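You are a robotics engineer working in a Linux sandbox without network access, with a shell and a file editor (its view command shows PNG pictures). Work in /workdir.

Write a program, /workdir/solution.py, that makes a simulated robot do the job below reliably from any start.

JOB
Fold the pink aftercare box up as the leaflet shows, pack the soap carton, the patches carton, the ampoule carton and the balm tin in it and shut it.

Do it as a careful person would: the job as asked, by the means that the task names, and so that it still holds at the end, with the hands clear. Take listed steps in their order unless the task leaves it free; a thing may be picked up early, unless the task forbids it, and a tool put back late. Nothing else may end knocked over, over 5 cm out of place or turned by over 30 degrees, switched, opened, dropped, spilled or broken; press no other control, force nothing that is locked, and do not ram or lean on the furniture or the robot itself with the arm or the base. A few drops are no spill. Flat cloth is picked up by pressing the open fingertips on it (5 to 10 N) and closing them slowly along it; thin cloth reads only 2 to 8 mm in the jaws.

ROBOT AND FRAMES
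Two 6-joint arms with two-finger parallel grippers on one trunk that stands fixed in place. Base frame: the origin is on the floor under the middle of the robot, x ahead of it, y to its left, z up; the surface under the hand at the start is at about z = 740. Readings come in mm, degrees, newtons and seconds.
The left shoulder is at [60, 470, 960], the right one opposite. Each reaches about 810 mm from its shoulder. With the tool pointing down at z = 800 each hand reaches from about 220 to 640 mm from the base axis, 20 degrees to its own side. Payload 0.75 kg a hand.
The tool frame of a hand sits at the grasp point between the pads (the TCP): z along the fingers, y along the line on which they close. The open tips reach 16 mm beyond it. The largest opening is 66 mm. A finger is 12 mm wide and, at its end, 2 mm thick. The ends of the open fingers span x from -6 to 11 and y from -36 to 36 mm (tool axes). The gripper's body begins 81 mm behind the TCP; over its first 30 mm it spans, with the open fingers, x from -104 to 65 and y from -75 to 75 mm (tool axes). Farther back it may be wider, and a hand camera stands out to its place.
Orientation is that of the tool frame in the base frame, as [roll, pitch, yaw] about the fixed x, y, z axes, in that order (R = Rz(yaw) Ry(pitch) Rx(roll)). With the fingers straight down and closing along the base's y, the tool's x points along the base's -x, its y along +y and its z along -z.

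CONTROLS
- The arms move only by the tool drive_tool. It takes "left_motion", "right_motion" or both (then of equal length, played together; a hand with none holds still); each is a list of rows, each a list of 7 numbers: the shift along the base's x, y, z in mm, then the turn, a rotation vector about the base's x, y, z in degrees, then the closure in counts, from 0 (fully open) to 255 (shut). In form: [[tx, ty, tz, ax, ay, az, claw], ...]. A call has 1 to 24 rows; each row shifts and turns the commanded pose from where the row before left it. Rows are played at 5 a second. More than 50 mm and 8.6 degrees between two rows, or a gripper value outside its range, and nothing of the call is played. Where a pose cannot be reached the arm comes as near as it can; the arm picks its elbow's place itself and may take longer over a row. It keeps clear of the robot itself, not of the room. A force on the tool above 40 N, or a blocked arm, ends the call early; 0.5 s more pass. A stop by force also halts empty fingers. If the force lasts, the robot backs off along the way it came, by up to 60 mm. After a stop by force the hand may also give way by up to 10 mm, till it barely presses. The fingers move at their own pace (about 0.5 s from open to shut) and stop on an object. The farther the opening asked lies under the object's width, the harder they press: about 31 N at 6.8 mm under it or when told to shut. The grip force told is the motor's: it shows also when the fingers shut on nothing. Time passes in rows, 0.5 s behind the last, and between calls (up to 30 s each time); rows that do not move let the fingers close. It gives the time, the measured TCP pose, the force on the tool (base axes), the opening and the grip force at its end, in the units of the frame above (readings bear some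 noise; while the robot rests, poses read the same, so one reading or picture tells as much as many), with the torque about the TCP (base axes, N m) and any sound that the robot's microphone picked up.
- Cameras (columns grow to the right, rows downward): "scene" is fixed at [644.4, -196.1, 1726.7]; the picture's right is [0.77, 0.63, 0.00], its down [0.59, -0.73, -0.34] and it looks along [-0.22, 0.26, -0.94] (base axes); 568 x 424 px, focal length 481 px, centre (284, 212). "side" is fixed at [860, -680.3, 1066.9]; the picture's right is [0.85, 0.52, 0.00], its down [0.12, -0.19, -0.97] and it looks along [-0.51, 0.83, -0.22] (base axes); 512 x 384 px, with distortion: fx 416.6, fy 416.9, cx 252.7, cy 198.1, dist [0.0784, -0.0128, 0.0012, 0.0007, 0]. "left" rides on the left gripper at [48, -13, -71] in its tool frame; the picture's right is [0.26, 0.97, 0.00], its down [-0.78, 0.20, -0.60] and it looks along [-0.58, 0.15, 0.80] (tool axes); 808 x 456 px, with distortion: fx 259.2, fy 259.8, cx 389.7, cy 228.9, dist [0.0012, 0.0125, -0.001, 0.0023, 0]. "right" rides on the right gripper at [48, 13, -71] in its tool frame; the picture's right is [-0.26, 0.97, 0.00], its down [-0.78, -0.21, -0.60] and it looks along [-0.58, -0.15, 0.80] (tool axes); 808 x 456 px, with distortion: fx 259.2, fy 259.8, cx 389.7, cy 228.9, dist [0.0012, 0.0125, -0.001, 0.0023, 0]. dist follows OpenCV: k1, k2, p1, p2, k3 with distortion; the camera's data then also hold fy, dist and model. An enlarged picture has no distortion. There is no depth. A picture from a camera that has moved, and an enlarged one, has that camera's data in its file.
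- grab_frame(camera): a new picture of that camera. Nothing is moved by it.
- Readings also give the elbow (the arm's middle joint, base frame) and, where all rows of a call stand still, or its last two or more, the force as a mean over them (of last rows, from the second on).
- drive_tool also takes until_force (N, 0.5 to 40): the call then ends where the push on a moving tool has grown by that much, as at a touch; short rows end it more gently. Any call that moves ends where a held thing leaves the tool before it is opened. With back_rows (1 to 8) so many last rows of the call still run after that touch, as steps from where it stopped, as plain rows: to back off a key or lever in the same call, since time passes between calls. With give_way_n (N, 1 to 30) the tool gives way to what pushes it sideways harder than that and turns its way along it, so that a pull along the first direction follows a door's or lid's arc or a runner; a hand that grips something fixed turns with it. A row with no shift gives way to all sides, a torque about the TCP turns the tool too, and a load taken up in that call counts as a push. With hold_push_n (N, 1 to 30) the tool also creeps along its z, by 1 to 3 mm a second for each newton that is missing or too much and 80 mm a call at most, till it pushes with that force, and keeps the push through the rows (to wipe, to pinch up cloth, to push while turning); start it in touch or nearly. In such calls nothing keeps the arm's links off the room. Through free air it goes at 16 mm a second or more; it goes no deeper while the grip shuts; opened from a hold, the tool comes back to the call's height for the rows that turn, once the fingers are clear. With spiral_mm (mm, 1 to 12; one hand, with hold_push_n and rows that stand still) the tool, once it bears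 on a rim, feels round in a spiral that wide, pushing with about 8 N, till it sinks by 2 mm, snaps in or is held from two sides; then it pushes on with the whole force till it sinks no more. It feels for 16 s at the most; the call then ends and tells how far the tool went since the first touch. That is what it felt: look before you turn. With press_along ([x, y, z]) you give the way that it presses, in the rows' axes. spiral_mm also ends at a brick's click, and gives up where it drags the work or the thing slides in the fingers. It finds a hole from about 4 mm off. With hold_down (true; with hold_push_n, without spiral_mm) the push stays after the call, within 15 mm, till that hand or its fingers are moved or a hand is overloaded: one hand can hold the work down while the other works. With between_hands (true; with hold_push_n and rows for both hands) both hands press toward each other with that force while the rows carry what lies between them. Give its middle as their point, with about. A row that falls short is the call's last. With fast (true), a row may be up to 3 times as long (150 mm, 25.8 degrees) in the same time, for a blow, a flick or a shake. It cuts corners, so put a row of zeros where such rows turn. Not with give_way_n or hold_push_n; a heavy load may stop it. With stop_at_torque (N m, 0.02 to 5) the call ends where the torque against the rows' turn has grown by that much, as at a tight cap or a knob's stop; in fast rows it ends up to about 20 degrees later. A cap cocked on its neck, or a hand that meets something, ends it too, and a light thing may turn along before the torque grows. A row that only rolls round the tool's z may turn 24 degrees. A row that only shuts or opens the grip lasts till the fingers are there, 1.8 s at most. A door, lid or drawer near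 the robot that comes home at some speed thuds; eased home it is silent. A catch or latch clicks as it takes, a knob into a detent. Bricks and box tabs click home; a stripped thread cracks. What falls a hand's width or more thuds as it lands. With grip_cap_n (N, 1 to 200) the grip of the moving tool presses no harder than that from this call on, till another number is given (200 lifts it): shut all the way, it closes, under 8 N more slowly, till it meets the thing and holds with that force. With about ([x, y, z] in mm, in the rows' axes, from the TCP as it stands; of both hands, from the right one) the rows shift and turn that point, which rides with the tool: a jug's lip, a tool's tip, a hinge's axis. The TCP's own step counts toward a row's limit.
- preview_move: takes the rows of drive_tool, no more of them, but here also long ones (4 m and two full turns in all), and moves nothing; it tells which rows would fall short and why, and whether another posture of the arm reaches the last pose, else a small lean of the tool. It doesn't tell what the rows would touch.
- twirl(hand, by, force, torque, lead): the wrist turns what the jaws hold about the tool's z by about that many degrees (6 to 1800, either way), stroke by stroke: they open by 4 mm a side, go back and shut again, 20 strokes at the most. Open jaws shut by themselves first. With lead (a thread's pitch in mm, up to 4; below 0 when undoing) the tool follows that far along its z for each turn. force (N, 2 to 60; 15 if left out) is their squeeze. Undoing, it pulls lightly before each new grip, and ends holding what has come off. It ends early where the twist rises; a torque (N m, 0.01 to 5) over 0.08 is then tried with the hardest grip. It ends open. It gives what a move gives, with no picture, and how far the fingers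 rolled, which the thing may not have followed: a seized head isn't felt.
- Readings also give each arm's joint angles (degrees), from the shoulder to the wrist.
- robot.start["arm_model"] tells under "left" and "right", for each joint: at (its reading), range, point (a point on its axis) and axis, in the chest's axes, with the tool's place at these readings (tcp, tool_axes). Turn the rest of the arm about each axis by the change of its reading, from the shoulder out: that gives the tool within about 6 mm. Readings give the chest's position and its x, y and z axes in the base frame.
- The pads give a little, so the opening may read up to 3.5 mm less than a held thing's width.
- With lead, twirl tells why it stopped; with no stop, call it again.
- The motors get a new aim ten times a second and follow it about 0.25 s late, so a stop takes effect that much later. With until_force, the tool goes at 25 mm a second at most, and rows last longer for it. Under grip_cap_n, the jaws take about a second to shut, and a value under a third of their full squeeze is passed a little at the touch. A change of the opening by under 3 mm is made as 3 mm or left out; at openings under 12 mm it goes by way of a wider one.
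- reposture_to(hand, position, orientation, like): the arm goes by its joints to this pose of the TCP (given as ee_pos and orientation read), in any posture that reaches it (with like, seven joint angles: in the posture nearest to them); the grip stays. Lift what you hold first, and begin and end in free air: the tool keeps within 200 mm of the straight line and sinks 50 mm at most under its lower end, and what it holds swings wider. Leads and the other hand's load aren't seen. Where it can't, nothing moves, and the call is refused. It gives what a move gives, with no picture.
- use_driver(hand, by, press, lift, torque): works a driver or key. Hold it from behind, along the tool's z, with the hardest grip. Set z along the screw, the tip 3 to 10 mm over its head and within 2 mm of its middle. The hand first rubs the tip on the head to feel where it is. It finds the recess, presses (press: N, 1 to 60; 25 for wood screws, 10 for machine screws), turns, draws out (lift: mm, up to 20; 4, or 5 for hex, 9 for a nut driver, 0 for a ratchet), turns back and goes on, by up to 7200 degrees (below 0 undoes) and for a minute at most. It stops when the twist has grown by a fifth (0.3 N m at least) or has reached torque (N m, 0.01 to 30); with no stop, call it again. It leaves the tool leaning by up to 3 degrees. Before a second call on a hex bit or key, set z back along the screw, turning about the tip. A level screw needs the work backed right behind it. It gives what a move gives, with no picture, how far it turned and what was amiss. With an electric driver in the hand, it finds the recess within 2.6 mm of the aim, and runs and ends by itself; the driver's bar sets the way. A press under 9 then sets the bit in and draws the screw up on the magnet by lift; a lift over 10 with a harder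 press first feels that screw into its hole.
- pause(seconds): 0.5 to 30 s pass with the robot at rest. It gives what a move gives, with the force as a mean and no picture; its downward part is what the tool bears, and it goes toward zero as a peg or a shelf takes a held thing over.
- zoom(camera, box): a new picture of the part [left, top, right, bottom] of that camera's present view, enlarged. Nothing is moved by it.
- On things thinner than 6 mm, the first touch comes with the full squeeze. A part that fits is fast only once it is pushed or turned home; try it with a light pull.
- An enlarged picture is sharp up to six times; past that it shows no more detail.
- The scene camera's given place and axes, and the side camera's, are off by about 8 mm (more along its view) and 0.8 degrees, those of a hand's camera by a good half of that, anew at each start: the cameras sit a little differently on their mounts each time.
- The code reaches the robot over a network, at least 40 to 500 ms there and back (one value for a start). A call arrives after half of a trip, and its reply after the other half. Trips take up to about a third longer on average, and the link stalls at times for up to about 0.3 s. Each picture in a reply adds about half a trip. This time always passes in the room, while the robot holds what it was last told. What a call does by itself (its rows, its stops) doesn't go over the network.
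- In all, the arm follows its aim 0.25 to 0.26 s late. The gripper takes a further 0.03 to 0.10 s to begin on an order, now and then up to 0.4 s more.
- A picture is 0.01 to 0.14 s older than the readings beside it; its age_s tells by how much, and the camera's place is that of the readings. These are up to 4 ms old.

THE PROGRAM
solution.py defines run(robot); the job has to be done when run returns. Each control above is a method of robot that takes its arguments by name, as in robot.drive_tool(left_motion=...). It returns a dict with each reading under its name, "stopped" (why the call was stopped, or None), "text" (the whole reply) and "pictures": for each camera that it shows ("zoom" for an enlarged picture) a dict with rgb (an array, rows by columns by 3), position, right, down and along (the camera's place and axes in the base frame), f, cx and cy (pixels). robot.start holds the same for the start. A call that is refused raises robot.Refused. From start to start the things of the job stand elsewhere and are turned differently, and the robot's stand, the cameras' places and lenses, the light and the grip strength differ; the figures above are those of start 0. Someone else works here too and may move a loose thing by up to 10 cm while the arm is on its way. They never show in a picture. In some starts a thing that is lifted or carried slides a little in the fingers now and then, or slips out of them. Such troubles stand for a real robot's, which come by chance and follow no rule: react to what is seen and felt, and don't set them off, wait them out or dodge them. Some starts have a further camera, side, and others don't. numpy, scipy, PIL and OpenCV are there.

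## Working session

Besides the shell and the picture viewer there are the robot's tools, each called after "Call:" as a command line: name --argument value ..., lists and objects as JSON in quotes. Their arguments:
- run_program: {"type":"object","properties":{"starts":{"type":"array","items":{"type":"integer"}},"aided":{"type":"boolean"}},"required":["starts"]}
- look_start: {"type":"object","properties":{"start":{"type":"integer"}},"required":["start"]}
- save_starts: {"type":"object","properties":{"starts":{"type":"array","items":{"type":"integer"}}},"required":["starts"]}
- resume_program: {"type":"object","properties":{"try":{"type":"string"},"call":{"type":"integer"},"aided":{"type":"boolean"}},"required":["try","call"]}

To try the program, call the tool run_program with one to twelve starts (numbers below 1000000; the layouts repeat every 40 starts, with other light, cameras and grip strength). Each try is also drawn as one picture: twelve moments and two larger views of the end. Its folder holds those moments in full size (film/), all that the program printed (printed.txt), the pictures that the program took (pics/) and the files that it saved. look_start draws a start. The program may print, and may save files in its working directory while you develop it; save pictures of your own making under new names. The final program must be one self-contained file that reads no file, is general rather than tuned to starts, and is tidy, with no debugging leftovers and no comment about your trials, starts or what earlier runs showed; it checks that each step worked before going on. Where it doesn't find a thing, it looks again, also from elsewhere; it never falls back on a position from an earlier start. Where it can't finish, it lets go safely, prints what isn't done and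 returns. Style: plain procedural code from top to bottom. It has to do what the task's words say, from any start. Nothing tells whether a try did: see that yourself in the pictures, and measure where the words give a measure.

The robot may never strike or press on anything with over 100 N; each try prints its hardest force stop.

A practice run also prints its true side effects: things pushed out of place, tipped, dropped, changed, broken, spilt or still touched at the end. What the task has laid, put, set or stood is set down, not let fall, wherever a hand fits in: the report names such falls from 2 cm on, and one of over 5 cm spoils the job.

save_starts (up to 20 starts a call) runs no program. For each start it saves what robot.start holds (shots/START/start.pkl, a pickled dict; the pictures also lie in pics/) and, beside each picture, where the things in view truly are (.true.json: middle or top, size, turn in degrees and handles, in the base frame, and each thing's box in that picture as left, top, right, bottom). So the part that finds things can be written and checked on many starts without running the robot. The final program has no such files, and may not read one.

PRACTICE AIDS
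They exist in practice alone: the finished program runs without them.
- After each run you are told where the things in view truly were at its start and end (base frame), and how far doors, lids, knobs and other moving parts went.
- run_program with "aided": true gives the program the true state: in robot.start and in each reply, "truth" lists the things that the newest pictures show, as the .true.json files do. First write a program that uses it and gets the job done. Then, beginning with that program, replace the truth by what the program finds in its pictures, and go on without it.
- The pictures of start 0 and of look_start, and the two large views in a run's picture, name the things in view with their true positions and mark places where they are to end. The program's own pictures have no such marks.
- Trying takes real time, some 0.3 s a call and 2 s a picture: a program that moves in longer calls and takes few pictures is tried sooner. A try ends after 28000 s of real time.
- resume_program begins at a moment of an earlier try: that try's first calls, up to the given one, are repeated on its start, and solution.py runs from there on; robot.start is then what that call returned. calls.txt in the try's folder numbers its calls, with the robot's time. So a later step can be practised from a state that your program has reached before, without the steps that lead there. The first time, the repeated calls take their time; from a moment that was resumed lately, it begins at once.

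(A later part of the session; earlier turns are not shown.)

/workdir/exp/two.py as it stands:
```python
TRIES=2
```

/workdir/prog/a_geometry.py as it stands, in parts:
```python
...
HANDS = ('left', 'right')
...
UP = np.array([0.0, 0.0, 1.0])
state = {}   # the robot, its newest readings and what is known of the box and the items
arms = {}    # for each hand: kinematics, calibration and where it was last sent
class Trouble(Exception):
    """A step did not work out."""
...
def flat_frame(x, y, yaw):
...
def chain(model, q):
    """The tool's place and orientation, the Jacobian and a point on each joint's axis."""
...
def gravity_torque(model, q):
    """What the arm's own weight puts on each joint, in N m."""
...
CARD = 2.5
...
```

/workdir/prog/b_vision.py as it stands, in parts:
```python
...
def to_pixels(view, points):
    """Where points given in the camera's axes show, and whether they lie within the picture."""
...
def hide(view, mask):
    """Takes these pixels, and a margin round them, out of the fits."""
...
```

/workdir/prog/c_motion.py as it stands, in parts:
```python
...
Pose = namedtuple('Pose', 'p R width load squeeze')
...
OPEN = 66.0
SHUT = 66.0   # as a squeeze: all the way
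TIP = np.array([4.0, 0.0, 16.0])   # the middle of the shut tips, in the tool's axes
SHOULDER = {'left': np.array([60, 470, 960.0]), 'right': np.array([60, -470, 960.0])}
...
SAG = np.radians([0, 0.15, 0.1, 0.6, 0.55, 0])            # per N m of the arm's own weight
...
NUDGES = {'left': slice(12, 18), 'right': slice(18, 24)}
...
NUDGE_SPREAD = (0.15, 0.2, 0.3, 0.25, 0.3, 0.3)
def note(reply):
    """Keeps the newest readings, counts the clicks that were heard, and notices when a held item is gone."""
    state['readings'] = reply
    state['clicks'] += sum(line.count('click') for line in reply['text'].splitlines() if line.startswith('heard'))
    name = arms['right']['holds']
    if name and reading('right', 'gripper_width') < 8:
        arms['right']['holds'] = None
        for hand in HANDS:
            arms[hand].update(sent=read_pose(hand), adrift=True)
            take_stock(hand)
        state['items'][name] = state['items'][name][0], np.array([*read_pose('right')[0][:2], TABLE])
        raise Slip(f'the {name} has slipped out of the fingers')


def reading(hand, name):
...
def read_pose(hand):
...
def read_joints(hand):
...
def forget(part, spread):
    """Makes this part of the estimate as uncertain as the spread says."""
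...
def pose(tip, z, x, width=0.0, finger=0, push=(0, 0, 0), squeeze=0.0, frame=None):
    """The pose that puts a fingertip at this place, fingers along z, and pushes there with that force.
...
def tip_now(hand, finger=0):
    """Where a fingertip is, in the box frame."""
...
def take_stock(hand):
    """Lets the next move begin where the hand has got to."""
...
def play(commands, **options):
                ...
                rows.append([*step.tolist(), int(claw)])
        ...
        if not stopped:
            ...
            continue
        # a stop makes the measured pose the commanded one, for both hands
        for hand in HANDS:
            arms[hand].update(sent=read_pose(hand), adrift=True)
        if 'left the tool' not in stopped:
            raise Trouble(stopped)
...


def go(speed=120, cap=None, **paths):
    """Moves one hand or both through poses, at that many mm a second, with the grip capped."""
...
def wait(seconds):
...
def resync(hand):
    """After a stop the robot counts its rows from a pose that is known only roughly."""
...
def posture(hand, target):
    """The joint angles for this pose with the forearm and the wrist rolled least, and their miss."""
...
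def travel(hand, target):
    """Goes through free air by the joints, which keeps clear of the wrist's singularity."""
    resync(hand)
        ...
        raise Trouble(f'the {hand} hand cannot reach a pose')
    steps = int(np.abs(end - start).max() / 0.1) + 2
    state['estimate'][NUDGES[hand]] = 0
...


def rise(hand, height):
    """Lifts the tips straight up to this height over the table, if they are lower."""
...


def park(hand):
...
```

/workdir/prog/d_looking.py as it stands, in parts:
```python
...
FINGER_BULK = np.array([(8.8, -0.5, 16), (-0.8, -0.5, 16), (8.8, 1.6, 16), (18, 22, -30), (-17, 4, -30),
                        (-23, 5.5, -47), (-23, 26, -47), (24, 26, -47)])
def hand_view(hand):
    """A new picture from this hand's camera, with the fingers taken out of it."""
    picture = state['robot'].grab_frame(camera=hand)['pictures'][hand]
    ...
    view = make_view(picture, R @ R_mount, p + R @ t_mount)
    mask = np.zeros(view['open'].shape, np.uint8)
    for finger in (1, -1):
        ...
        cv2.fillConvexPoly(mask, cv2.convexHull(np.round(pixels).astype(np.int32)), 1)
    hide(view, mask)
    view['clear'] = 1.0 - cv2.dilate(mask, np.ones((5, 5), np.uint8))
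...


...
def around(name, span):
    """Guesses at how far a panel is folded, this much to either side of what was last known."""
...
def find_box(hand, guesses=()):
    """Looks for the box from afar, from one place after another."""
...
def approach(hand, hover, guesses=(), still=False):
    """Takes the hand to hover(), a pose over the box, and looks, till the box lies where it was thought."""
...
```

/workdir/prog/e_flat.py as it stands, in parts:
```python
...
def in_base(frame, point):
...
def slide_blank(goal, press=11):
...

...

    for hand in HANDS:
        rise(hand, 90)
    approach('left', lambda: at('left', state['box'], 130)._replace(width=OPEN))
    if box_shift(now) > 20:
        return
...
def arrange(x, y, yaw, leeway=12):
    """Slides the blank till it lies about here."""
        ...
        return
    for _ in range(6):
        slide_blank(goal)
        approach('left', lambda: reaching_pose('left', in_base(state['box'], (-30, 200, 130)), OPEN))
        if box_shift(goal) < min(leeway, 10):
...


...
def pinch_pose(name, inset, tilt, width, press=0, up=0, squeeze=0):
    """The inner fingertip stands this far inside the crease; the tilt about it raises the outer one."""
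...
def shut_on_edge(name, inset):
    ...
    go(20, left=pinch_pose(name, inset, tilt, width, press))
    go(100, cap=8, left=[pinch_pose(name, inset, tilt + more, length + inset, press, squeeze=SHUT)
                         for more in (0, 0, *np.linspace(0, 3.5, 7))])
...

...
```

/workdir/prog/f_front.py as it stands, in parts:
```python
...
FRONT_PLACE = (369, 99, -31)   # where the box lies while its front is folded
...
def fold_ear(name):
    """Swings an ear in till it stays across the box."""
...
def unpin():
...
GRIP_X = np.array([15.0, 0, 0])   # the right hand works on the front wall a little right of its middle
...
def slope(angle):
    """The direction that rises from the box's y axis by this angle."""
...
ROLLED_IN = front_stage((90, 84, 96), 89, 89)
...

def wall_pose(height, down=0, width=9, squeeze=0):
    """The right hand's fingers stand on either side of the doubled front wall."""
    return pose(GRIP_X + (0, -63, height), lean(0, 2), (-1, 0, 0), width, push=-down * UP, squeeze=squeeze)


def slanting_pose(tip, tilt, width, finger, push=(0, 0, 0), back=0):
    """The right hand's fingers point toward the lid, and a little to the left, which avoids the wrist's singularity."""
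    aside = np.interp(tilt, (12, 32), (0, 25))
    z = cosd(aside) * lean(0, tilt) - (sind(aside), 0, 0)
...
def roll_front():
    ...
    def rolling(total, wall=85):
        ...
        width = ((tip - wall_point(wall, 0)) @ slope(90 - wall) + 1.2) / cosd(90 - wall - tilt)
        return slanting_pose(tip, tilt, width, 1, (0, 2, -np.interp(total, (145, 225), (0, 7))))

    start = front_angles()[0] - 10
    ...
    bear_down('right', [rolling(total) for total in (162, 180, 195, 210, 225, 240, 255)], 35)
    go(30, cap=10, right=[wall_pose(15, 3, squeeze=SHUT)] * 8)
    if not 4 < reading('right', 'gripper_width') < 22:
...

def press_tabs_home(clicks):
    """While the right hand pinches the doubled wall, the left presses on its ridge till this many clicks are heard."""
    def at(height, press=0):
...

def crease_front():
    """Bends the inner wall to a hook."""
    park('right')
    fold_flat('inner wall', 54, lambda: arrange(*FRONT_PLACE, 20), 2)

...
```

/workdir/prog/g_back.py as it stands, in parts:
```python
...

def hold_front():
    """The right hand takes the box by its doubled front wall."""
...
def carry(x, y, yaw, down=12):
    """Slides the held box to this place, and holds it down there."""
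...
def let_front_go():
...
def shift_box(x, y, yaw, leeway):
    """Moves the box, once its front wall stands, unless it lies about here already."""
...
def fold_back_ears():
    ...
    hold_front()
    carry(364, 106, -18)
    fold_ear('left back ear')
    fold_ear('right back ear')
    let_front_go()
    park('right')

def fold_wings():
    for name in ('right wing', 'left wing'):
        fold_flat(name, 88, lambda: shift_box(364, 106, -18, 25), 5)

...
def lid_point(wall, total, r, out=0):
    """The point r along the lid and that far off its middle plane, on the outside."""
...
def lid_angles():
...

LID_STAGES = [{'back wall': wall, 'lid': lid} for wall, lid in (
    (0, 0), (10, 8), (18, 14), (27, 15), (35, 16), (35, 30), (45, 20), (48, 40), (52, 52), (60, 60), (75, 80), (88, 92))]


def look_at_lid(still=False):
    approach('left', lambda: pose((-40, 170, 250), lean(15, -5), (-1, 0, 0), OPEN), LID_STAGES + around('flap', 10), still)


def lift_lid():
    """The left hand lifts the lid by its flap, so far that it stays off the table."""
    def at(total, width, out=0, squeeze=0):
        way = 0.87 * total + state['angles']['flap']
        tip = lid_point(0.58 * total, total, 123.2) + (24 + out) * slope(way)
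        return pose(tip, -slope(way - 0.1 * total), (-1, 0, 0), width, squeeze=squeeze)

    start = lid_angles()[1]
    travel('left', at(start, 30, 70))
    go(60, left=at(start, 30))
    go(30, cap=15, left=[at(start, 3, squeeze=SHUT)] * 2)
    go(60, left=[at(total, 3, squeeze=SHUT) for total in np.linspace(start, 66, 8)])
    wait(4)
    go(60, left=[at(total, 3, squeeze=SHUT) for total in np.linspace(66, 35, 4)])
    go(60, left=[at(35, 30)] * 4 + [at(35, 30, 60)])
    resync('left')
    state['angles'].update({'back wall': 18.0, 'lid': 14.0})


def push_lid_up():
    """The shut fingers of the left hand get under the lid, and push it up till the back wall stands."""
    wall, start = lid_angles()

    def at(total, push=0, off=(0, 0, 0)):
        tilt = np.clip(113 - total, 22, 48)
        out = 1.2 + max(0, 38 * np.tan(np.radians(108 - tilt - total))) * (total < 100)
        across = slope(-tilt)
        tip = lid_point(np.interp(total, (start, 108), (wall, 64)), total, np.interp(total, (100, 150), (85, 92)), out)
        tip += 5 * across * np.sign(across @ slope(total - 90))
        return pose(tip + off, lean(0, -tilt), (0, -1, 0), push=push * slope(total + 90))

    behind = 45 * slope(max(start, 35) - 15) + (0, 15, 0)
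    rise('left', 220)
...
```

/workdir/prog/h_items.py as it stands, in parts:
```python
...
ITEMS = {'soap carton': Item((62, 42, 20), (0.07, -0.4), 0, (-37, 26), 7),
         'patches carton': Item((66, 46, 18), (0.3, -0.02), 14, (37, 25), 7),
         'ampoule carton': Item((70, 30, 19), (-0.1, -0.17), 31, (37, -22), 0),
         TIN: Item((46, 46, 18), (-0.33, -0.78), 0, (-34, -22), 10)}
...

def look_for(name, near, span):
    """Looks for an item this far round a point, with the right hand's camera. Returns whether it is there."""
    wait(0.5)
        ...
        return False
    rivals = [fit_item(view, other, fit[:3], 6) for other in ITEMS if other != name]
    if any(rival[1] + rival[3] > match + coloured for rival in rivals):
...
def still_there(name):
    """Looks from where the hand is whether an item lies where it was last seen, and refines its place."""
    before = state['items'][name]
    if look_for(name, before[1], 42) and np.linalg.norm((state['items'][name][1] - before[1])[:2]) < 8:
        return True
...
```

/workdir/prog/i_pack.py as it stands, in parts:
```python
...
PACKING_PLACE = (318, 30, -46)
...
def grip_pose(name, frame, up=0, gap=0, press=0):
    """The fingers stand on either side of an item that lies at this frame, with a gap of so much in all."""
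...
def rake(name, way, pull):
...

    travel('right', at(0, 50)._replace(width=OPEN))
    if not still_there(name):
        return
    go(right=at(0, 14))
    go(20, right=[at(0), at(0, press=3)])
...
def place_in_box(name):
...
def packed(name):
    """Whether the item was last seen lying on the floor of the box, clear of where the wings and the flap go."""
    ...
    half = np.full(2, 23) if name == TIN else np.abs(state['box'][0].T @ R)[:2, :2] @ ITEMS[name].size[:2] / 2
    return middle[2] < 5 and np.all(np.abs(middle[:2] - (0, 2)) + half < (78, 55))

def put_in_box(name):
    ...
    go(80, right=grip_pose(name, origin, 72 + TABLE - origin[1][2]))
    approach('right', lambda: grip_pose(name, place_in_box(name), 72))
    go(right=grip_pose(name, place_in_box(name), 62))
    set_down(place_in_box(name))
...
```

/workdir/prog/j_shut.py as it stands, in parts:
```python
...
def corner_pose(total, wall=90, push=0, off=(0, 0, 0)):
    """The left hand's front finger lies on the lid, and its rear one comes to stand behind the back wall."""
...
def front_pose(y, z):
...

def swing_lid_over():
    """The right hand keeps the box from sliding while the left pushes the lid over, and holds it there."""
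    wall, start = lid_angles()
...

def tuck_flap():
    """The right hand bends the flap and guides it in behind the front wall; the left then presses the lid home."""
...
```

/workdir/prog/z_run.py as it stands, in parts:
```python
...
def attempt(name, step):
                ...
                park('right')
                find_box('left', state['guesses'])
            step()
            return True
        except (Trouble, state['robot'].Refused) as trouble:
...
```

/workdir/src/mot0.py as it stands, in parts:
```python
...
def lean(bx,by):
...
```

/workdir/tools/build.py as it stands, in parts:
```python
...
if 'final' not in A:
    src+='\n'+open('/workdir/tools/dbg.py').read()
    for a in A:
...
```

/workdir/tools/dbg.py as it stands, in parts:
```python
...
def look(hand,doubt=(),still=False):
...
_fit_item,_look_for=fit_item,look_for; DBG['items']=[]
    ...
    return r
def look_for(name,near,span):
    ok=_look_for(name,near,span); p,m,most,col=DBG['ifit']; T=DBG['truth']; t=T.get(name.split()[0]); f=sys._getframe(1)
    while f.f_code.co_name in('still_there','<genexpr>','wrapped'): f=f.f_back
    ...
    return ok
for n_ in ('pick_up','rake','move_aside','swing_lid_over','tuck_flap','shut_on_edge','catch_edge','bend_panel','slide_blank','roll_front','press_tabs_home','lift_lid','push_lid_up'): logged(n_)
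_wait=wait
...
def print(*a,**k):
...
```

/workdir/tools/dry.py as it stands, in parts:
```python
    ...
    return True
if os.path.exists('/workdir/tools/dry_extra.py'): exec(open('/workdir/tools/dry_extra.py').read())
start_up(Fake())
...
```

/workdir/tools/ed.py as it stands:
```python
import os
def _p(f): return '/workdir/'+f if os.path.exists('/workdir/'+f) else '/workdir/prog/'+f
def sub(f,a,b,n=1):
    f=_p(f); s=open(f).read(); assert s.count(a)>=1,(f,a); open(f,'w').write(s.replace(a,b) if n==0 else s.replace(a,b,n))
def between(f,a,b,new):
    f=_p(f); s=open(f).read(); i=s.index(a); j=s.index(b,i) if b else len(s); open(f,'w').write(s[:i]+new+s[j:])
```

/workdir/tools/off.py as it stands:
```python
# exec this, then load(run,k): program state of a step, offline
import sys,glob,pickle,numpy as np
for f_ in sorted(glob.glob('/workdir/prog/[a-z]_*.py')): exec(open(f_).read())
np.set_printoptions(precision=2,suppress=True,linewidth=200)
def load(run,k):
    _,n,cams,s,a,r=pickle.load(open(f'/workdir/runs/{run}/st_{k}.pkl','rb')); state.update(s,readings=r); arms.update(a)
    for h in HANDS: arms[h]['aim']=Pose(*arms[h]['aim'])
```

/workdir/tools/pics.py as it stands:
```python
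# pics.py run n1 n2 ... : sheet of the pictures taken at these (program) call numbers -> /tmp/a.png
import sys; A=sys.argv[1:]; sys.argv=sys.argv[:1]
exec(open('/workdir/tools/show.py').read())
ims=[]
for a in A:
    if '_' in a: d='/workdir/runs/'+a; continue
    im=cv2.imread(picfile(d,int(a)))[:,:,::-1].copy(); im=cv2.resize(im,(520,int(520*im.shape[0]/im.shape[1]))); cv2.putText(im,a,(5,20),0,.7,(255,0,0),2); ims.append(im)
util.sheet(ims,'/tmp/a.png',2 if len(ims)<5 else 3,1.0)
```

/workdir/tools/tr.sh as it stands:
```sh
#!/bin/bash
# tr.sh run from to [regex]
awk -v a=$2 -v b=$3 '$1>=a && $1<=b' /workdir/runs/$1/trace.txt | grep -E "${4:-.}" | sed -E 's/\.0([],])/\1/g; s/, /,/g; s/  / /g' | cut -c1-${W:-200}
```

```bash
cd /workdir && cat > /tmp/e.py <<'E'
exec(open('/workdir/tools/ed.py').read())
# ---- stops
sub('c_motion.py','''        for hand in HANDS:
            arms[hand].update(sent=read_pose(hand), adrift=True)
            take_stock(hand)
''','''        for hand in HANDS:
            take_stock(hand)
''')
sub('c_motion.py','''    name = arms['right']['holds']
    if name and reading''','''    if reply['stopped']:
        # after a stop both hands are held about where they are, and later rows count from there
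        for hand, arm in arms.items():
            q = read_joints(hand)
            arm.update(sent=chain(arm['model'], q - SAG * gravity_torque(arm['model'], q))[:2], adrift=True)
    name = arms['right']['holds']
    if name and reading''')
sub('c_motion.py','''        # a stop makes the measured pose the commanded one, for both hands
        for hand in HANDS:
            arms[hand].update(sent=read_pose(hand), adrift=True)
''','')
# ---- held item out of the picture
between('d_looking.py',"    mask = np.zeros(view['open'].shape","    hide(view, mask)",'''    half = reading(hand, 'gripper_width') / 2
    bulks = [(FINGER_BULK + (0, half, 0)) * (1, finger, 1) for finger in (1, -1)]
    if arms[hand]['holds']:
        bulks.append(np.array([TIP + (x, y, z) for x in (-40, 40) for y in (-half - 3, half + 3) for z in (-15, 10)]))
    mask = np.zeros(view['open'].shape, np.uint8)
    for points in bulks:
        pixels = to_pixels(view, (points - t_mount) @ R_mount)[0]
        cv2.fillConvexPoly(mask, cv2.convexHull(np.round(pixels).astype(np.int32)), 1)
''')
sub('d_looking.py','with the fingers taken out of it','with the fingers and what they hold taken out of it')
sub('e_flat.py','go(100, cap=8, left=[pinch_pose(name, inset, tilt + more','go(100, cap=11, left=[pinch_pose(name, inset, tilt + more')
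# ---- front
between('f_front.py','def wall_pose(','def slanting_pose','''def wall_pose(height, down=0, width=9, squeeze=0):
    """The right hand's fingers stand on either side of the doubled front wall, as upright as its reach allows."""
    tip = GRIP_X + (0, -63, height)
    distance = np.linalg.norm((in_base(state['box'], tip) - SHOULDER['right'])[:2])
    return pose(tip, lean(0, np.interp(distance, (587, 642), (2, 17))), (-1, 0, 0), width, push=-down * UP, squeeze=squeeze)


''')
sub('f_front.py','''        return slanting_pose(tip, tilt, width, 1, (0, 2, -np.interp(total, (145, 225), (0, 7))))
''','''        push = (0, 2, -np.interp(total, (145, 225), (0, 7)))
        return slanting_pose(tip, tilt, width, 1, push)._replace(squeeze=SHUT * (total > 215))
''')
between('f_front.py','    go(30, cap=10, right=[wall_pose(15, 3','def crease_front','''    height = np.clip(tip_now('right')[2], 5, 15)
    go(30, right=[wall_pose(height, 4, squeeze=SHUT)] * 8)
    if not 4 < reading('right', 'gripper_width') < 22:
        raise Trouble('the doubled wall is not in the hand')
    return height


def ridge_pose(y, height, press=0):
    return pose((-72, y, height), lean(21, -10), (0, -1, 0), push=-press * UP)


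def land_on_ridge(y):
    """Sets the left hand's tips on the doubled wall at this y. Returns the aim that brought them there."""
    aim = y + 1
    for _ in range(3):
        go(60, left=ridge_pose(aim, 68))
        go(25, left=[ridge_pose(aim, 56), ridge_pose(aim, 54, 5)])
        miss = tip_now('left')[1] - y
        if abs(miss) < 2:
            break
        aim -= 0.8 * miss
    return aim


def press_tabs_home(height, clicks):
    """While the right hand pinches the doubled wall at this height, the left presses on its ridge.

    The hard pinch brings the tabs over their slots; they click home as it eases.
    """
    aside, pinch = pose((-120, 0, 115), lean(21, -10), (0, -1, 0)), arms['right']['aim']
    unpin()
    go(left=[aside, aside._replace(width=OPEN)])
    state['angles'].update(ROLLED_IN)
    held_at = state['box']
    look('left')
    go(left=[aside, ridge_pose(-60, 90)])
    for y, press in ((-61, 24), (-58.5, 28), (-63.5, 30)):
        aim = land_on_ridge(y)
        if tip_now('left')[2] < 48:
            continue
        go(30, cap=200, right=[pinch] * 10)
        go(25, left=[ridge_pose(aim, 54, share * press) for share in (0.4, 0.6, 0.8, 1) for _ in range(2)])
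        go(30, cap=5, right=[pinch] * 3)
        wait(3)
        if state['clicks'] >= clicks:
            break
    go(30, right=[pinch._replace(width=40, load=np.zeros(6), squeeze=0)] * 2)
    wait(4)
    go(left=[ridge_pose(aim, 56), ridge_pose(aim, 90), aside])
    rise('right', 90)


''')
sub('f_front.py',"    held_at = state['box']\n",'')
sub('f_front.py',"def press_tabs_home(height, clicks):\n    \"\"\"While the right hand pinches the doubled wall at this height, the left presses on its ridge.","def press_tabs_home(clicks):\n    \"\"\"While the right hand pinches the doubled wall, the left presses on its ridge till this many clicks are heard.")
sub('f_front.py','''    height = np.clip(tip_now('right')[2], 5, 15)
    go(30, right=[wall_pose(height, 4, squeeze=SHUT)] * 8)''','''    go(30, right=[wall_pose(np.clip(tip_now('right')[2], 5, 15), 4, squeeze=SHUT)] * 8)''')
sub('f_front.py',"    return height\n",'')
sub('f_front.py',"lambda: arrange(*FRONT_PLACE, 20), 2)","lambda: arrange(*FRONT_PLACE, 20), 0.5)")
# ---- back
sub('g_back.py','def hold_front():','BACK_PLACE = (361, 96, -18)   # where the box lies while its back is folded\n\n\ndef hold_front():')
sub('g_back.py','carry(364, 106, -18)','carry(*BACK_PLACE)',0)
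sub('g_back.py','shift_box(364, 106, -18, 25)','shift_box(*BACK_PLACE, 28)',0)
between('g_back.py','LID_STAGES =',None,'''LID_STAGES = [{'back wall': wall, 'lid': lid} for wall, lid in (
    (0, 0), (12, 0), (24, 0), (36, 0), (48, 0), (20, 15), (35, 20), (50, 15), (50, 30), (50, 45), (55, 60), (75, 80), (88, 92))]


def look_at_lid(still=False):
    approach('left', lambda: pose((-40, 170, 250), lean(15, -5), (-1, 0, 0), OPEN), LID_STAGES + around('flap', 10), still)


def push_lid(goal):
    """The left hand's rear finger bears on the flap near its crease, and swings the lid up to this slope and back.

    The back wall's crease gives first; that of the lid only gives once the wall stands against the ears.
    """
    (wall, start), flap = lid_angles(), state['angles']['flap']

    def at(total, inward=0, lift=0, off=0, back=0):
        wall_now = min(90, wall + 0.9 * (total - start))
        tip = lid_point(wall_now, total, 123.2 + off) + 9 * slope(total + flap) + 1.2 * slope(total + flap - 90)
        z = lean(0, -np.interp(total, (20, 140), (50, 25)))
        return pose(tip - back * z, z, (-1, 0, 0), OPEN, 1, lift * slope(total + 90) - inward * slope(min(total, 100)))

    rise('left', 220)
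    travel('left', at(start, off=10, back=130))
    go(left=at(start, off=10, back=25))
    go(40, left=[at(start, off=10), at(start), at(start, 5)])
    go(50, left=[at(total, 5, 1.5) for total in np.linspace(start, goal, 10)[1:]])
    wait(5)
    rest = 0.6 * goal - 4
    go(60, left=[at(total, 2) for total in np.linspace(goal, rest, 5)] + [at(rest, off=15), at(rest, off=15, back=110)])
    resync('left')
    state['angles'].update({'back wall': min(rest, 50), 'lid': max(0, rest - 50)})


def raise_back():
    """Creases the back wall, which then stands half open, and slides the box to where it is packed."""
    park('left')
    hold_front()
    carry(*BACK_PLACE)
    for _ in range(4):
        look_at_lid()
        if lid_angles()[1] > 33:
            park('left')
            carry(*PACKING_PLACE, 0)
            return let_front_go()
        push_lid(90)
    raise Trouble('the back wall does not come up')
''')
# ---- pack
sub('h_items.py','''def look_for(name, near, span):
    """Looks for an item this far round a point, with the right hand's camera. Returns whether it is there."""''','''def look_for(name, near, span, others=ITEMS):
    """Looks with the right hand's camera whether an item, rather than one of the others, lies this far round a point."""''')
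sub('h_items.py',"for other in ITEMS if other != name]","for other in others if other != name]")
sub('h_items.py',"look_for(name, before[1], 42)","look_for(name, before[1], 42, ())")
sub('i_pack.py','''    travel('right', at(0, 50)._replace(width=OPEN))
    if not still_there(name):
        return
    go(right=at(0, 14))''','''    travel('right', at(depth, 50)._replace(width=OPEN))
    if not still_there(name):
        return
    go(right=[at(0, 45), at(0, 14)])''')
sub('i_pack.py','middle[2] < 5 and','middle[2] < 8.5 and')
sub('i_pack.py','''    approach('right', lambda: grip_pose(name, place_in_box(name), 72))
    go(right=grip_pose(name, place_in_box(name), 62))''','''    approach('right', lambda: grip_pose(name, (state['box'][0], in_base(state['box'], (-40, 0, CARD))), 80))
    go(right=grip_pose(name, place_in_box(name), 66))''')
sub('z_run.py',"                find_box('left', state['guesses'])\n","                find_box('left', state['guesses'])\n                park('left')\n")
# ---- shut
between('j_shut.py','def swing_lid_over','def tuck_flap','''def back_front_wall():
    """The right hand keeps the box from sliding forward."""
    travel('right', front_pose(-95, 100))
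    go(right=front_pose(-90, 34))
    go(30, right=front_pose(-73, 34))


def swing_lid_over():
    """The left hand pushes the lid over, and holds it there."""
    wall, start = lid_angles()
    rise('left', 220)
    travel('left', corner_pose(start, wall, off=(0, 32, 100)))
    go(left=[corner_pose(start, wall, off=(0, 32, 5)), corner_pose(start, wall, off=8 * slope(start - 90))])
    go(50, left=[corner_pose(total, np.interp(total, (start, 110, 130), (wall, 78, 90)), 1.5)
                 for total in (start, 60, 70, 80, 90, 100, 110, 120, 130, 137, 143) if total >= start])


''')
sub('j_shut.py','''        swing_lid_over()
''','''        back_front_wall()
        if lid_angles()[1] < 64:
            push_lid(138)
            look_at_lid()
        swing_lid_over()
''')
sub('tools/dbg.py',"'lift_lid','push_lid_up'","'push_lid','land_on_ridge'")
sub('tools/dbg.py',"def look_for(name,near,span):\n    ok=_look_for(name,near,span)","def look_for(name,near,span,*o):\n    ok=_look_for(name,near,span,*o)")
sub('tools/dry_extra.py',"def look_for(name,near,span):","def look_for(name,near,span,*o):")
E
python /tmp/e.py && LOOKS=1 python tools/dry.py | grep -v "look \(slide\|arrange\|fold_flat\|look_at_panel\|fold_ear\)" | cut -c1-900
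```

```text
   look pin l 161 [0.8, 0.6, 1.2, 0.4, 0.3, 0.2] 
fold the front ears in 176 fold_ear<fold_front_ears r plat=4
   look pin l 178 [0.6, 0.6, 1.2, 0.4, 0.3, 0.1] 
   look look_at_front r 172 [0.9, 0.7, 1.6, 0.4, 0.6, 0.2] front wall:2.1 wall top:4.5 inner wall:4.1 left side:6.0 right side:1.1 left front ear:1.1 right front ear:0.7
   look look_at_front r 155 [1.0, 0.7, 1.7, 0.4, 0.7, 0.2] front wall:2.0 wall top:4.4 inner wall:4.6 left side:6.0 right side:1.2 left front ear:1.1 right front ear:0.7
   look press_tabs_home l 222 [0.4, 0.3, 1.2, 0.5, 0.3, 0.1] 
   look look_at_front r 142 [1.3, 0.6, 1.7, 0.5, 0.6, 0.3] front wall:1.4 wall top:6.0 inner wall:6.0 left side:6.0 right side:1.3 left front ear:6.0 right front ear:1.6
roll the front wall in 265 land_on_ridge<press_tabs_home<fold_front l plat=15 | press_tabs_home<fold_front l plat=15
   look hold_front r 90 [1.3, 1.3, 2.1, 0.6, 0.7, 0.3] 
fold the back ears in 297 fold_ear<fold_back_ears l hands=17 | let_front_go<fold_back_ears r hands=20 | travel<park<fold_back_ears r hands=15
   look hold_front r 104 [1.2, 1.3, 2.0, 0.6, 0.8, 0.2] 
   look look_at_lid l 175 [1.2, 0.8, 1.8, 0.7, 0.7, 0.4] back wall:2.2 lid:2.7 flap:1.9
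   look look_at_lid l 165 [1.2, 0.7, 1.7, 0.7, 0.5, 0.3] back wall:1.3 lid:1.9 flap:1.0
   look put_in_box r 107 [0.5, 0.3, 0.5, 0.4, 0.3, 0.2] 
   move_aside balm tin patches carton 80
   rake patches carton 80
   look put_in_box r 111 [0.4, 0.3, 0.5, 0.4, 0.3, 0.2] 
pack the patches carton 532 travel<item_views<see_item r fly=2 | rake<f<bring_nearer r lim1=3
   move_aside balm tin ampoule carton 100
   rake ampoule carton 100
   look put_in_box r 85 [0.6, 0.5, 0.6, 0.5, 0.4, 0.4] 
pack the ampoule carton 580 travel<item_views<see_item r fly=8 | rake<f<bring_nearer r lim1=4
   look put_in_box r 90 [0.9, 1.5, 0.9, 0.4, 0.3, 0.2] 
pack the balm tin 600 set_down<put_in_box<pack r plat=14
   look hold_front r 58 [2.0, 1.4, 2.2, 0.9, 1.0, 0.3] 
   look shut_lid r 289 [0.3, 0.5, 0.6, 0.3, 0.3, 0.2] 
   look look_at_lid l 197 [1.2, 0.7, 1.4, 0.6, 0.5, 0.2] back wall:1.2 lid:1.8 flap:1.0
TROUBLE shut the lid back_front_wall<shut_lid the left hand cannot reach a pose
calls 622
```

```bash
cd /workdir && cat > /tmp/t.py <<'E'
exec(open('/workdir/tools/off.py').read())
load('069_start19',12)
for place in ((365,85,-42),(361,96,-30),BACK_PLACE):
  state['box']=flat_frame(*place); print(place)
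  for total,back in ((0,130),(0,0),(42,130),(42,80),(42,0),(70,0),(90,0),(110,0),(138,0),(79,110),(79,60)):
    flap=55; tip=lid_point(min(90,0.9*total),total,133)+9*slope(total+flap); z=lean(0,-np.interp(total,(20,140),(50,25)))
    q,m=posture('left',pose(tip-back*z,z,(-1,0,0),OPEN,1)); print(total,back,np.degrees(q).round(),round(m,1))
E
python /tmp/t.py
```

```text
(365, 85, -42)
0 130 [  1.  70.   2.  42. 126. -25.] 69.8
0 0 [  9.  68.  42.  41. 100. -37.] 0.0
42 130 [  7.  52.  32.  39. 118. -24.] 17.3
42 80 [ 10.  55.  32.  41. 115. -22.] 0.0
42 0 [ 15.  47.  58.  40.  98. -30.] 0.0
70 0 [ 24.  35.  67.  37.  92. -22.] 0.0
90 0 [ 32.  30.  72.  35.  85. -15.] 0.0
110 0 [40. 29. 75. 32. 79. -9.] 0.0
138 0 [49. 32. 77. 27. 70. -2.] 0.0
79 110 [ 20.  37.  45.  37. 109. -13.] 0.0
79 60 [ 24.  33.  59.  36.  99. -16.] 0.0
(361, 96, -30)
0 130 [ -6.  52.  57.  39. 102. -39.] 0.0
0 0 [  3.  51.  77.  44.  82. -45.] 0.0
42 130 [  1.  35.  62.  40. 105. -26.] 0.0
42 80 [  4.  33.  72.  40.  97. -29.] 0.0
42 0 [ 10.  33.  84.  42.  84. -32.] 0.0
70 0 [ 21.  24.  86.  40.  80. -20.] 0.0
90 0 [ 31.  22.  86.  37.  75. -10.] 0.0
110 0 [40. 23. 85. 33. 70. -1.] 0.0
138 0 [49. 29. 82. 27. 63.  7.] 0.0
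79 110 [ 17.  21.  72.  37.  96. -12.] 0.0
79 60 [ 21.  21.  80.  37.  87. -13.] 0.0
(361, 96, -18)
0 130 [-12.  36.  89.  41.  87. -45.] 0.0
0 0 [ -1.  41. 101.  51.  69. -51.] 0.0
42 130 [ -4.  19.  89.  41.  93. -28.] 0.0
42 80 [  0.  19.  96.  43.  85. -29.] 0.0
42 0 [  8.  22. 103.  47.  73. -32.] 0.0
70 0 [ 21.  15. 100.  43.  69. -15.] 0.0
90 0 [32. 16. 96. 38. 65. -2.] 0.0
110 0 [40. 20. 90. 33. 62.  8.] 0.0
138 0 [49. 28. 84. 26. 58. 19.] 0.0
79 110 [16. 10. 88. 38. 85. -6.] 0.0
79 60 [21. 11. 94. 39. 77. -7.] 0.0
```

```bash
cd /workdir && cat > /tmp/e.py <<'E'
exec(open('/workdir/tools/ed.py').read())
sub('g_back.py',"travel('left', at(start, off=10, back=130))","travel('left', at(start, off=10, back=max(55, 130 - 2 * start)))")
sub('g_back.py',"at(rest, off=15, back=110)","at(rest, off=15, back=70)")
between('c_motion.py',"    steps = int(np.abs(end - start)","def rise",'''    shares = np.linspace(0, 1, int(np.abs(end - start).max() / 0.1) + 3)[1:]
    arch = np.array([0, -min(0.09, 0.3 * np.abs(end - start)[:3].max()), 0, 0, 0, 0])
    state['estimate'][NUDGES[hand]] = 0
    forget(NUDGES[hand], NUDGE_SPREAD)
    path = [chain(arm['model'], start + share * (end - start) + np.sin(np.pi * share) * arch) for share in shares]
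    go(200, **{hand: [Pose(p, R, target.width, np.zeros(6), target.squeeze) for p, R, _, _ in path]})


''')
sub('c_motion.py',"Goes through free air by the joints,","Goes through free air in an arch, and by the joints,")
E
python /tmp/e.py && python tools/dry.py | cut -c1-900
```

```text
fold the front ears in 175 fold_ear<fold_front_ears r plat=4
roll the front wall in 264 land_on_ridge<press_tabs_home<fold_front l plat=15 | press_tabs_home<fold_front l plat=15
fold the back ears in 296 fold_ear<fold_back_ears l hands=17 | let_front_go<fold_back_ears r hands=20 | travel<park<fold_back_ears r hands=7
   move_aside balm tin patches carton 80
   rake patches carton 80
pack the patches carton 530 rake<f<bring_nearer r lim1=3
   move_aside balm tin ampoule carton 100
   rake ampoule carton 100
pack the ampoule carton 578 rake<f<bring_nearer r lim1=4
pack the balm tin 598 set_down<put_in_box<pack r plat=14
shut the lid 647 push_lid<shut_lid l hands=3 | swing_lid_over<shut_lid l body=2 | tuck_flap<shut_lid l body=1
calls 647
```

```bash
cd /workdir && cat > /tmp/e.py <<'E'
exec(open('/workdir/tools/ed.py').read())
sub('g_back.py',"""        return pose(tip - back * z, z, (-1, 0, 0), OPEN, 1, lift * slope(total + 90) - inward * slope(min(total, 100)))
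""","""        push = lift * slope(total + 90) - inward * slope(min(total, 100))
        return pose(tip - back * z, z, (-1, 0, 0), np.interp(total, (100, 130), (OPEN, 25)), 1, push)
""")
sub('g_back.py',"""    fold_ear('right back ear')
""","""    fold_ear('right back ear')
    park('left')
""")
E
python /tmp/e.py && python tools/dry.py | tail -2| cut -c1-900; cat tools/body.py; python tools/build.py from=runs/069_start19/st_9.pkl exp/two.py
```

```text
shut the lid 647 push_lid<shut_lid l hands=0 | swing_lid_over<shut_lid l body=2 | tuck_flap<shut_lid l body=1
calls 647
def boxpts(x,y,z,s=10):
    g=np.meshgrid(*[np.linspace(a,b,max(2,int((b-a)/s)+2)) for a,b in (x,y,z)]); return np.stack([k.ravel() for k in g],1)
def body_points(h):
    s=13 if h=='right' else -13
    return np.vstack([boxpts((-22,20),(-75,75),(-95,-70)),boxpts((40,59),(s-12,s+12),(-88,-68)),boxpts((-117,-63),(-28,28),(-135,-94),14),boxpts((-65,30),(-35,35),(-200,-95),20)])
def finger_points(w):
    return np.array([[x,f*(w/2+y),z] for z,x0,x1,t in ((16,-0.8,8.8,2),(8,-3.6,10.4,5.5),(0,-6.5,12,9),(-15,-12,15,16),(-30,-17,18,23),(-47,-24,27,26),(-65,-20,20,26)) for f in (1,-1) for x in np.linspace(x0,x1,4) for y in (0,t)])
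BODY={h:body_points(h) for h in ('left','right')}
from=runs/069_start19/st_9.pkl resume at call 618
```

```bash
cd /workdir && cat > /tmp/e.py <<'E'
exec(open('/workdir/tools/ed.py').read())
between('j_shut.py','def back_front_wall','def tuck_flap','''def crease_lid():
    """The right hand keeps the box from sliding while the left bends the lid over the standing back wall."""
    travel('right', slanting_pose((10, -95, 100), 45, 0, 0))
    go(right=slanting_pose((10, -90, 36), 45, 0, 0))
    go(30, right=slanting_pose((10, -70, 36), 45, 0, 0))
    push_lid(138)
    go(right=[slanting_pose((10, -90, 36), 45, 0, 0), slanting_pose((10, -95, 100), 45, 0, 0)])


def swing_lid_over():
    """The right hand keeps the box from sliding while the left pushes the lid over, and holds it there."""
    wall, start = lid_angles()
    rise('left', 220)
    travel('left', corner_pose(start, wall, off=(0, 32, 100)))
    travel('right', front_pose(-95, 100))
    go(right=front_pose(-90, 34))
    go(30, right=front_pose(-73, 34))
    go(left=[corner_pose(start, wall, off=(0, 32, 5)), corner_pose(start, wall, off=8 * slope(start - 90))])
    go(50, left=[corner_pose(total, np.interp(total, (start, 110, 130), (wall, 78, 90)), 1.5)
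                 for total in (start, 70, 80, 90, 100, 110, 120, 130, 137, 143) if total >= start])


''')
between('j_shut.py','        back_front_wall()','        swing_lid_over()','''        if lid_angles()[1] < 64:
            crease_lid()
            continue
''')
sub('j_shut.py','for _ in range(4):\n        shift_box','for _ in range(6):\n        park(\'left\')\n        shift_box')
E
python /tmp/e.py && python tools/dry.py | tail -2| cut -c1-900; python tools/build.py from=runs/069_start19/st_9.pkl exp/two.py
```

```text
shut the lid 658 swing_lid_over<shut_lid l body=2 | tuck_flap<shut_lid l body=1
calls 658
from=runs/069_start19/st_9.pkl resume at call 618
```

Call:
resume_program --try "069_start19" --call 618 --aided true

```text
start 19: the program ran to its end; ended at 1531 s after 121 calls; force stops 0; side effects: none; picture: runs/070_start19/film.png
truly, at the start (base frame, mm): pink aftercare box middle [367.0, 133.0, 741.0], turned -46.0 degrees; soap carton middle [457.0, -101.0, 758.0], turned -43.0 degrees; pink aftercare box inside top [368.0, 134.0, 743.0], turned -46.0 degrees; patches carton middle [605.0, -89.0, 757.0], turned -43.0 degrees; ampoule carton middle [533.0, -20.0, 757.0], turned -43.0 degrees; balm tin middle [530.0, -169.0, 757.0], turned -43.0 degrees; pink aftercare box right front ear middle [377.0, -12.0, 741.0], turned to -0.0 degrees (shut 90.0, open 0.0); pink aftercare box left side middle [290.0, 214.0, 741.0], turned to -0.0 degrees (shut 90.0, open 0.0); pink aftercare box front wall middle [300.0, 69.0, 741.0], turned to -0.0 degrees (shut 90.0, open 0.0); pink aftercare box left front ear middle [223.0, 150.0, 741.0], turned to -0.0 degrees (shut 90.0, open 0.0); pink aftercare box wall top middle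 [279.0, 49.0, 741.0], turned to -0.0 degrees (shut 90.0, open 0.0); pink aftercare box back wall middle [434.0, 196.0, 741.0], turned to -0.0 degrees (shut 90.0, open 0.0); pink aftercare box left back ear middle [357.0, 277.0, 741.0], turned to 0.0 degrees (shut 90.0, open 0.0); pink aftercare box inner wall middle [259.0, 30.0, 741.0], turned to -0.0 degrees (shut 90.0, open 0.0); pink aftercare box right side middle [444.0, 52.0, 741.0], turned to -0.0 degrees (shut 90.0, open 0.0); aftercare board middle [531.0, -95.0, 744.0], turned -43.0 degrees
truly, at the end (base frame, mm): pink aftercare box middle [361.0, 85.0, 741.0], turned -18.0 degrees; soap carton middle [457.0, -101.0, 758.0], turned -43.0 degrees; pink aftercare box inside top [361.0, 87.0, 743.0], turned -18.0 degrees; patches carton middle [605.0, -89.0, 757.0], turned -43.0 degrees; ampoule carton middle [533.0, -20.0, 757.0], turned -43.0 degrees; balm tin middle [530.0, -169.0, 757.0], turned -43.0 degrees; pink aftercare box wall top middle [341.0, 25.0, 793.0], turned to 74.8 degrees (shut 90.0, open 0.0); pink aftercare box inner wall middle [342.0, 28.0, 769.0], turned to 104.1 degrees (shut 90.0, open 0.0); pink aftercare box front wall middle [340.0, 21.0, 767.0], turned to 89.7 degrees (shut 90.0, open 0.0); pink aftercare box right front ear middle [396.0, 7.0, 768.0], turned to 89.6 degrees (shut 90.0, open 0.0); pink aftercare box left front ear middle [286.0, 42.0, 768.0], turned to 89.6 degrees (shut 90.0, open 0.0); pink aftercare box right side middle [443.0, 58.0, 767.0], turned to 88.8 degrees (shut 90.0, open 0.0); pink aftercare box left side middle [278.0, 112.0, 767.0], turned to 88.8 degrees (shut 90.0, open 0.0); pink aftercare box right back ear middle [436.0, 128.0, 768.0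], turned to 88.2 degrees (shut 90.0, open 0.0); pink aftercare box left back ear middle [325.0, 167.0, 768.0], turned to 82.4 degrees (shut 90.0, open 0.0); pink aftercare box lid flap middle [433.0, 308.0, 811.0], turned to 55.8 degrees (shut 90.0, open 0.0)
truly, parts that move: pink aftercare box right front ear turns from 90 (shut) to 0 (open) degrees: -0 at the start, -20.1 to 134.8 on the way, 89.6 at the end; pink aftercare box left side turns from 90 (shut) to 0 (open) degrees: -0 at the start, -0 to 139 on the way, 88.8 at the end; pink aftercare box front wall turns from 90 (shut) to 0 (open) degrees: -0 at the start, -0.6 to 90.5 on the way, 89.7 at the end; pink aftercare box left front ear turns from 90 (shut) to 0 (open) degrees: -0 at the start, -9.2 to 133.3 on the way, 89.6 at the end; pink aftercare box wall top turns from 90 (shut) to 0 (open) degrees: -0 at the start, -2.2 to 82 on the way, 74.8 at the end; pink aftercare box back wall turns from 90 (shut) to 0 (open) degrees: -0 at the start, -1.6 to 2.4 on the way, 1 at the end; pink aftercare box left back ear turns from 90 (shut) to 0 (open) degrees: 0 at the start, -9.2 to 142.3 on the way, 82.4 at the end; pink aftercare box inner wall turns from 90 (shut) to 0 (open) degrees: -0 at the start, -0.1 to 120.5 on the way, 104.1 at the end
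Could not fold the back wall up: the back wall does not come up
Could not fold the back wall up: the back wall does not come up
```

```bash
cd /workdir; cut -c1-165 runs/070*/log.txt
```

```text
STEP 9 fold the back wall up call 618 t 1241
 look 624 hold_front r   97/0.99/1.3 [373.0, 96.0, -12.0] err [-2.0, 2.0, 0.0] nudge 0.1 
 look 632 raise_back l   182/0.95/1.1 [366.0, 97.0, -17.0] err [3.0, 5.0, 1.0] nudge 0.1 bw=-0(-1) lid=0(nan) fl=57(nan)
   ~ push_lid 639 iw100 fw90 wt81 rfe90 lfe90 rs89 ls89 rbe88 lbe83 [362.0, 90.0, -18.0, 1.0]
   push_lid 640 90 ->  
 look 643 raise_back l   176/0.95/0.9 [367.0, 95.0, -17.0] err [5.0, 5.0, 1.0] nudge 0.1 bw=4(1) lid=13(nan) fl=57(nan)
   ~ push_lid 650 iw100 fw90 wt81 rfe90 lfe90 rs89 ls89 rbe88 lbe83 [362.0, 90.0, -18.0, 0.0]
   push_lid 651 90 ->  
 look 654 raise_back l   178/0.96/0.8 [367.0, 95.0, -17.0] err [5.0, 5.0, 1.0] nudge 0.1 bw=5(1) lid=13(nan) fl=58(nan)
   ~ push_lid 661 iw100 fw90 wt81 rfe90 lfe90 rs89 ls89 rbe88 lbe83 [361.0, 89.0, -18.0, 0.0]
   push_lid 662 90 ->  
 look 665 raise_back l   173/0.96/0.8 [367.0, 95.0, -17.0] err [6.0, 6.0, 1.0] nudge 0.2 bw=5(1) lid=14(nan) fl=58(nan)
   ~ push_lid 672 iw100 fw90 wt81 rfe90 lfe90 rs89 ls89 rbe88 lbe83 [361.0, 89.0, -18.0, 0.0]
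   push_lid 673 90 ->  
PRINT 673 Could not fold the back wall up: the back wall does not come up
 look 681 find_box l   219/0.97/0.6 [368.0, 93.0, -18.0] err [6.0, 6.0, 1.0] nudge 0.3 iw=96(101) bw=7(1) lid=13(19) fl=58(56)
 look 686 hold_front r   68/0.96/1.4 [359.0, 90.0, -18.0] err [-3.0, 3.0, 1.0] nudge 0.1 iw=96(101) bw=7(1)
 look 694 raise_back l   182/0.94/0.8 [367.0, 93.0, -17.0] err [5.0, 5.0, 1.0] nudge 0.1 iw=96(102) bw=4(1) lid=16(nan) fl=57(nan)
   ~ push_lid 701 iw102 fw90 wt78 rfe90 lfe90 rs89 ls89 rbe88 lbe82 [362.0, 88.0, -18.0, 0.0]
   push_lid 702 90 ->  
 look 705 raise_back l   172/0.95/0.8 [368.0, 93.0, -17.0] err [6.0, 5.0, 1.0] nudge 0.1 iw=96(102) bw=6(1) lid=15(nan) fl=57(nan)
   ~ push_lid 712 iw102 fw90 wt78 rfe90 lfe90 rs89 ls89 rbe88 lbe82 [362.0, 88.0, -18.0, 0.0]
   push_lid 713 90 ->  
 look 716 raise_back l   172/0.95/0.8 [368.0, 92.0, -17.0] err [6.0, 4.0, 1.0] nudge 0.2 iw=96(102) bw=6(1) lid=15(nan) fl=58(nan)
   ~ push_lid 723 iw102 fw90 wt78 rfe90 lfe90 rs89 ls89 rbe88 lbe82 [361.0, 87.0, -18.0, 0.0]
   push_lid 724 90 ->  
 look 727 raise_back l   173/0.94/0.8 [368.0, 92.0, -17.0] err [7.0, 5.0, 1.0] nudge 0.2 iw=96(102) bw=6(0) lid=15(nan) fl=58(nan)
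   ~ push_lid 734 iw102 fw90 wt78 rfe90 lfe90 rs89 ls89 rbe88 lbe82 [361.0, 88.0, -18.0, 0.0]
   push_lid 735 90 ->  
PRINT 735 Could not fold the back wall up: the back wall does not come up
GAVE UP
```

```bash
cd /workdir; tools/tr.sh 070_start19 632 651 | cut -c1-120; python tools/pics.py 070_start19 639 650; ls runs/070_start19/film | head -20
```

```text
633 travel l [-0.3,337.7,116.2] off [-0.3,2.1,0.1] F [-5,-3,2] w 66.0/66 g 0.2
634 push_lid l [-2.7,254.7,47.9] off [-2.6,0.1,-0.4] F [1,1,2] w 66.0/66 g 0.1
635 push_lid l [-2.5,224.9,32.9] off [-2.6,-0.5,0.6] F [4,7,-4] w 66.0/66 g 0.0
636 push_lid l [-2.1,126.6,178.8] off [-2,87.1,-22.2] F [-1,2,-4] w 66.0/66 g 0.0
637 push_lid l [-2.6,40.2,193.3] off [-2.5,-0.7,-6.5] F [-6,2,-0] w 66.0/66 g 0.1
638 push_lid l [-2.1,39.9,193.4] off [-2,-1,-6.4] F [-6,2,-1] w 66.0/66 g 0.0 r [10.2,-70.2,18.6] off [1.6,-3.9,-3.3] F 
640 push_lid l [-0.6,214.3,227.2] off [-0.6,-0.3,1.8] F [-0,-0,-3] w 66.0/66 g 0.0
641 travel l [-41.1,171.2,250.1] off [-1.1,1.3,0.1] F [6,-0,2] w 66.0/66 g 0.1
642 look l [-41,171.7,249.8] off [-1.1,1.7,-0.2] F [7,-0,2] w 66.0/66 g 0.0 r [10.1,-70.3,18.5] off [1.4,-3.9,-3.4] F [-
644 travel l [-0.7,303,139.7] off [-0.6,0.9,1.4] F [-5,-3,1] w 66.0/66 g 0.1
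645 push_lid l [-2,246.2,91.2] off [-2,-0.6,-0.9] F [1,1,3] w 66.0/66 g 0.1
646 push_lid l [-3.2,216,72.6] off [-3.1,-1.9,-0.7] F [2,5,2] w 66.0/66 g 0.0
647 push_lid l [-4,72.2,192] off [-3.8,22.5,-5.7] F [1,0,-3] w 66.0/66 g 0.1
648 push_lid l [-3,49.3,190.8] off [-2.8,-0.9,-6.6] F [-5,2,0] w 66.0/66 g 0.1
649 push_lid l [-2.8,49.3,190.5] off [-2.6,-0.9,-6.9] F [-6,2,-0] w 66.0/66 g 0.1 r [9.2,-68.6,18.2] off [1.1,-4.2,-3.8]
651 push_lid l [-1.7,219.4,220.1] off [-1.8,-1.3,2.1] F [1,-0,-4] w 66.0/66 g 0.0
00_0s.png
01_56s.png
02_95s.png
03_154s.png
04_240s.png
05_344s.png
06_541s.png
07_710s.png
08_882s.png
09_1092s.png
10_1278s.png
11_1531s.png
```

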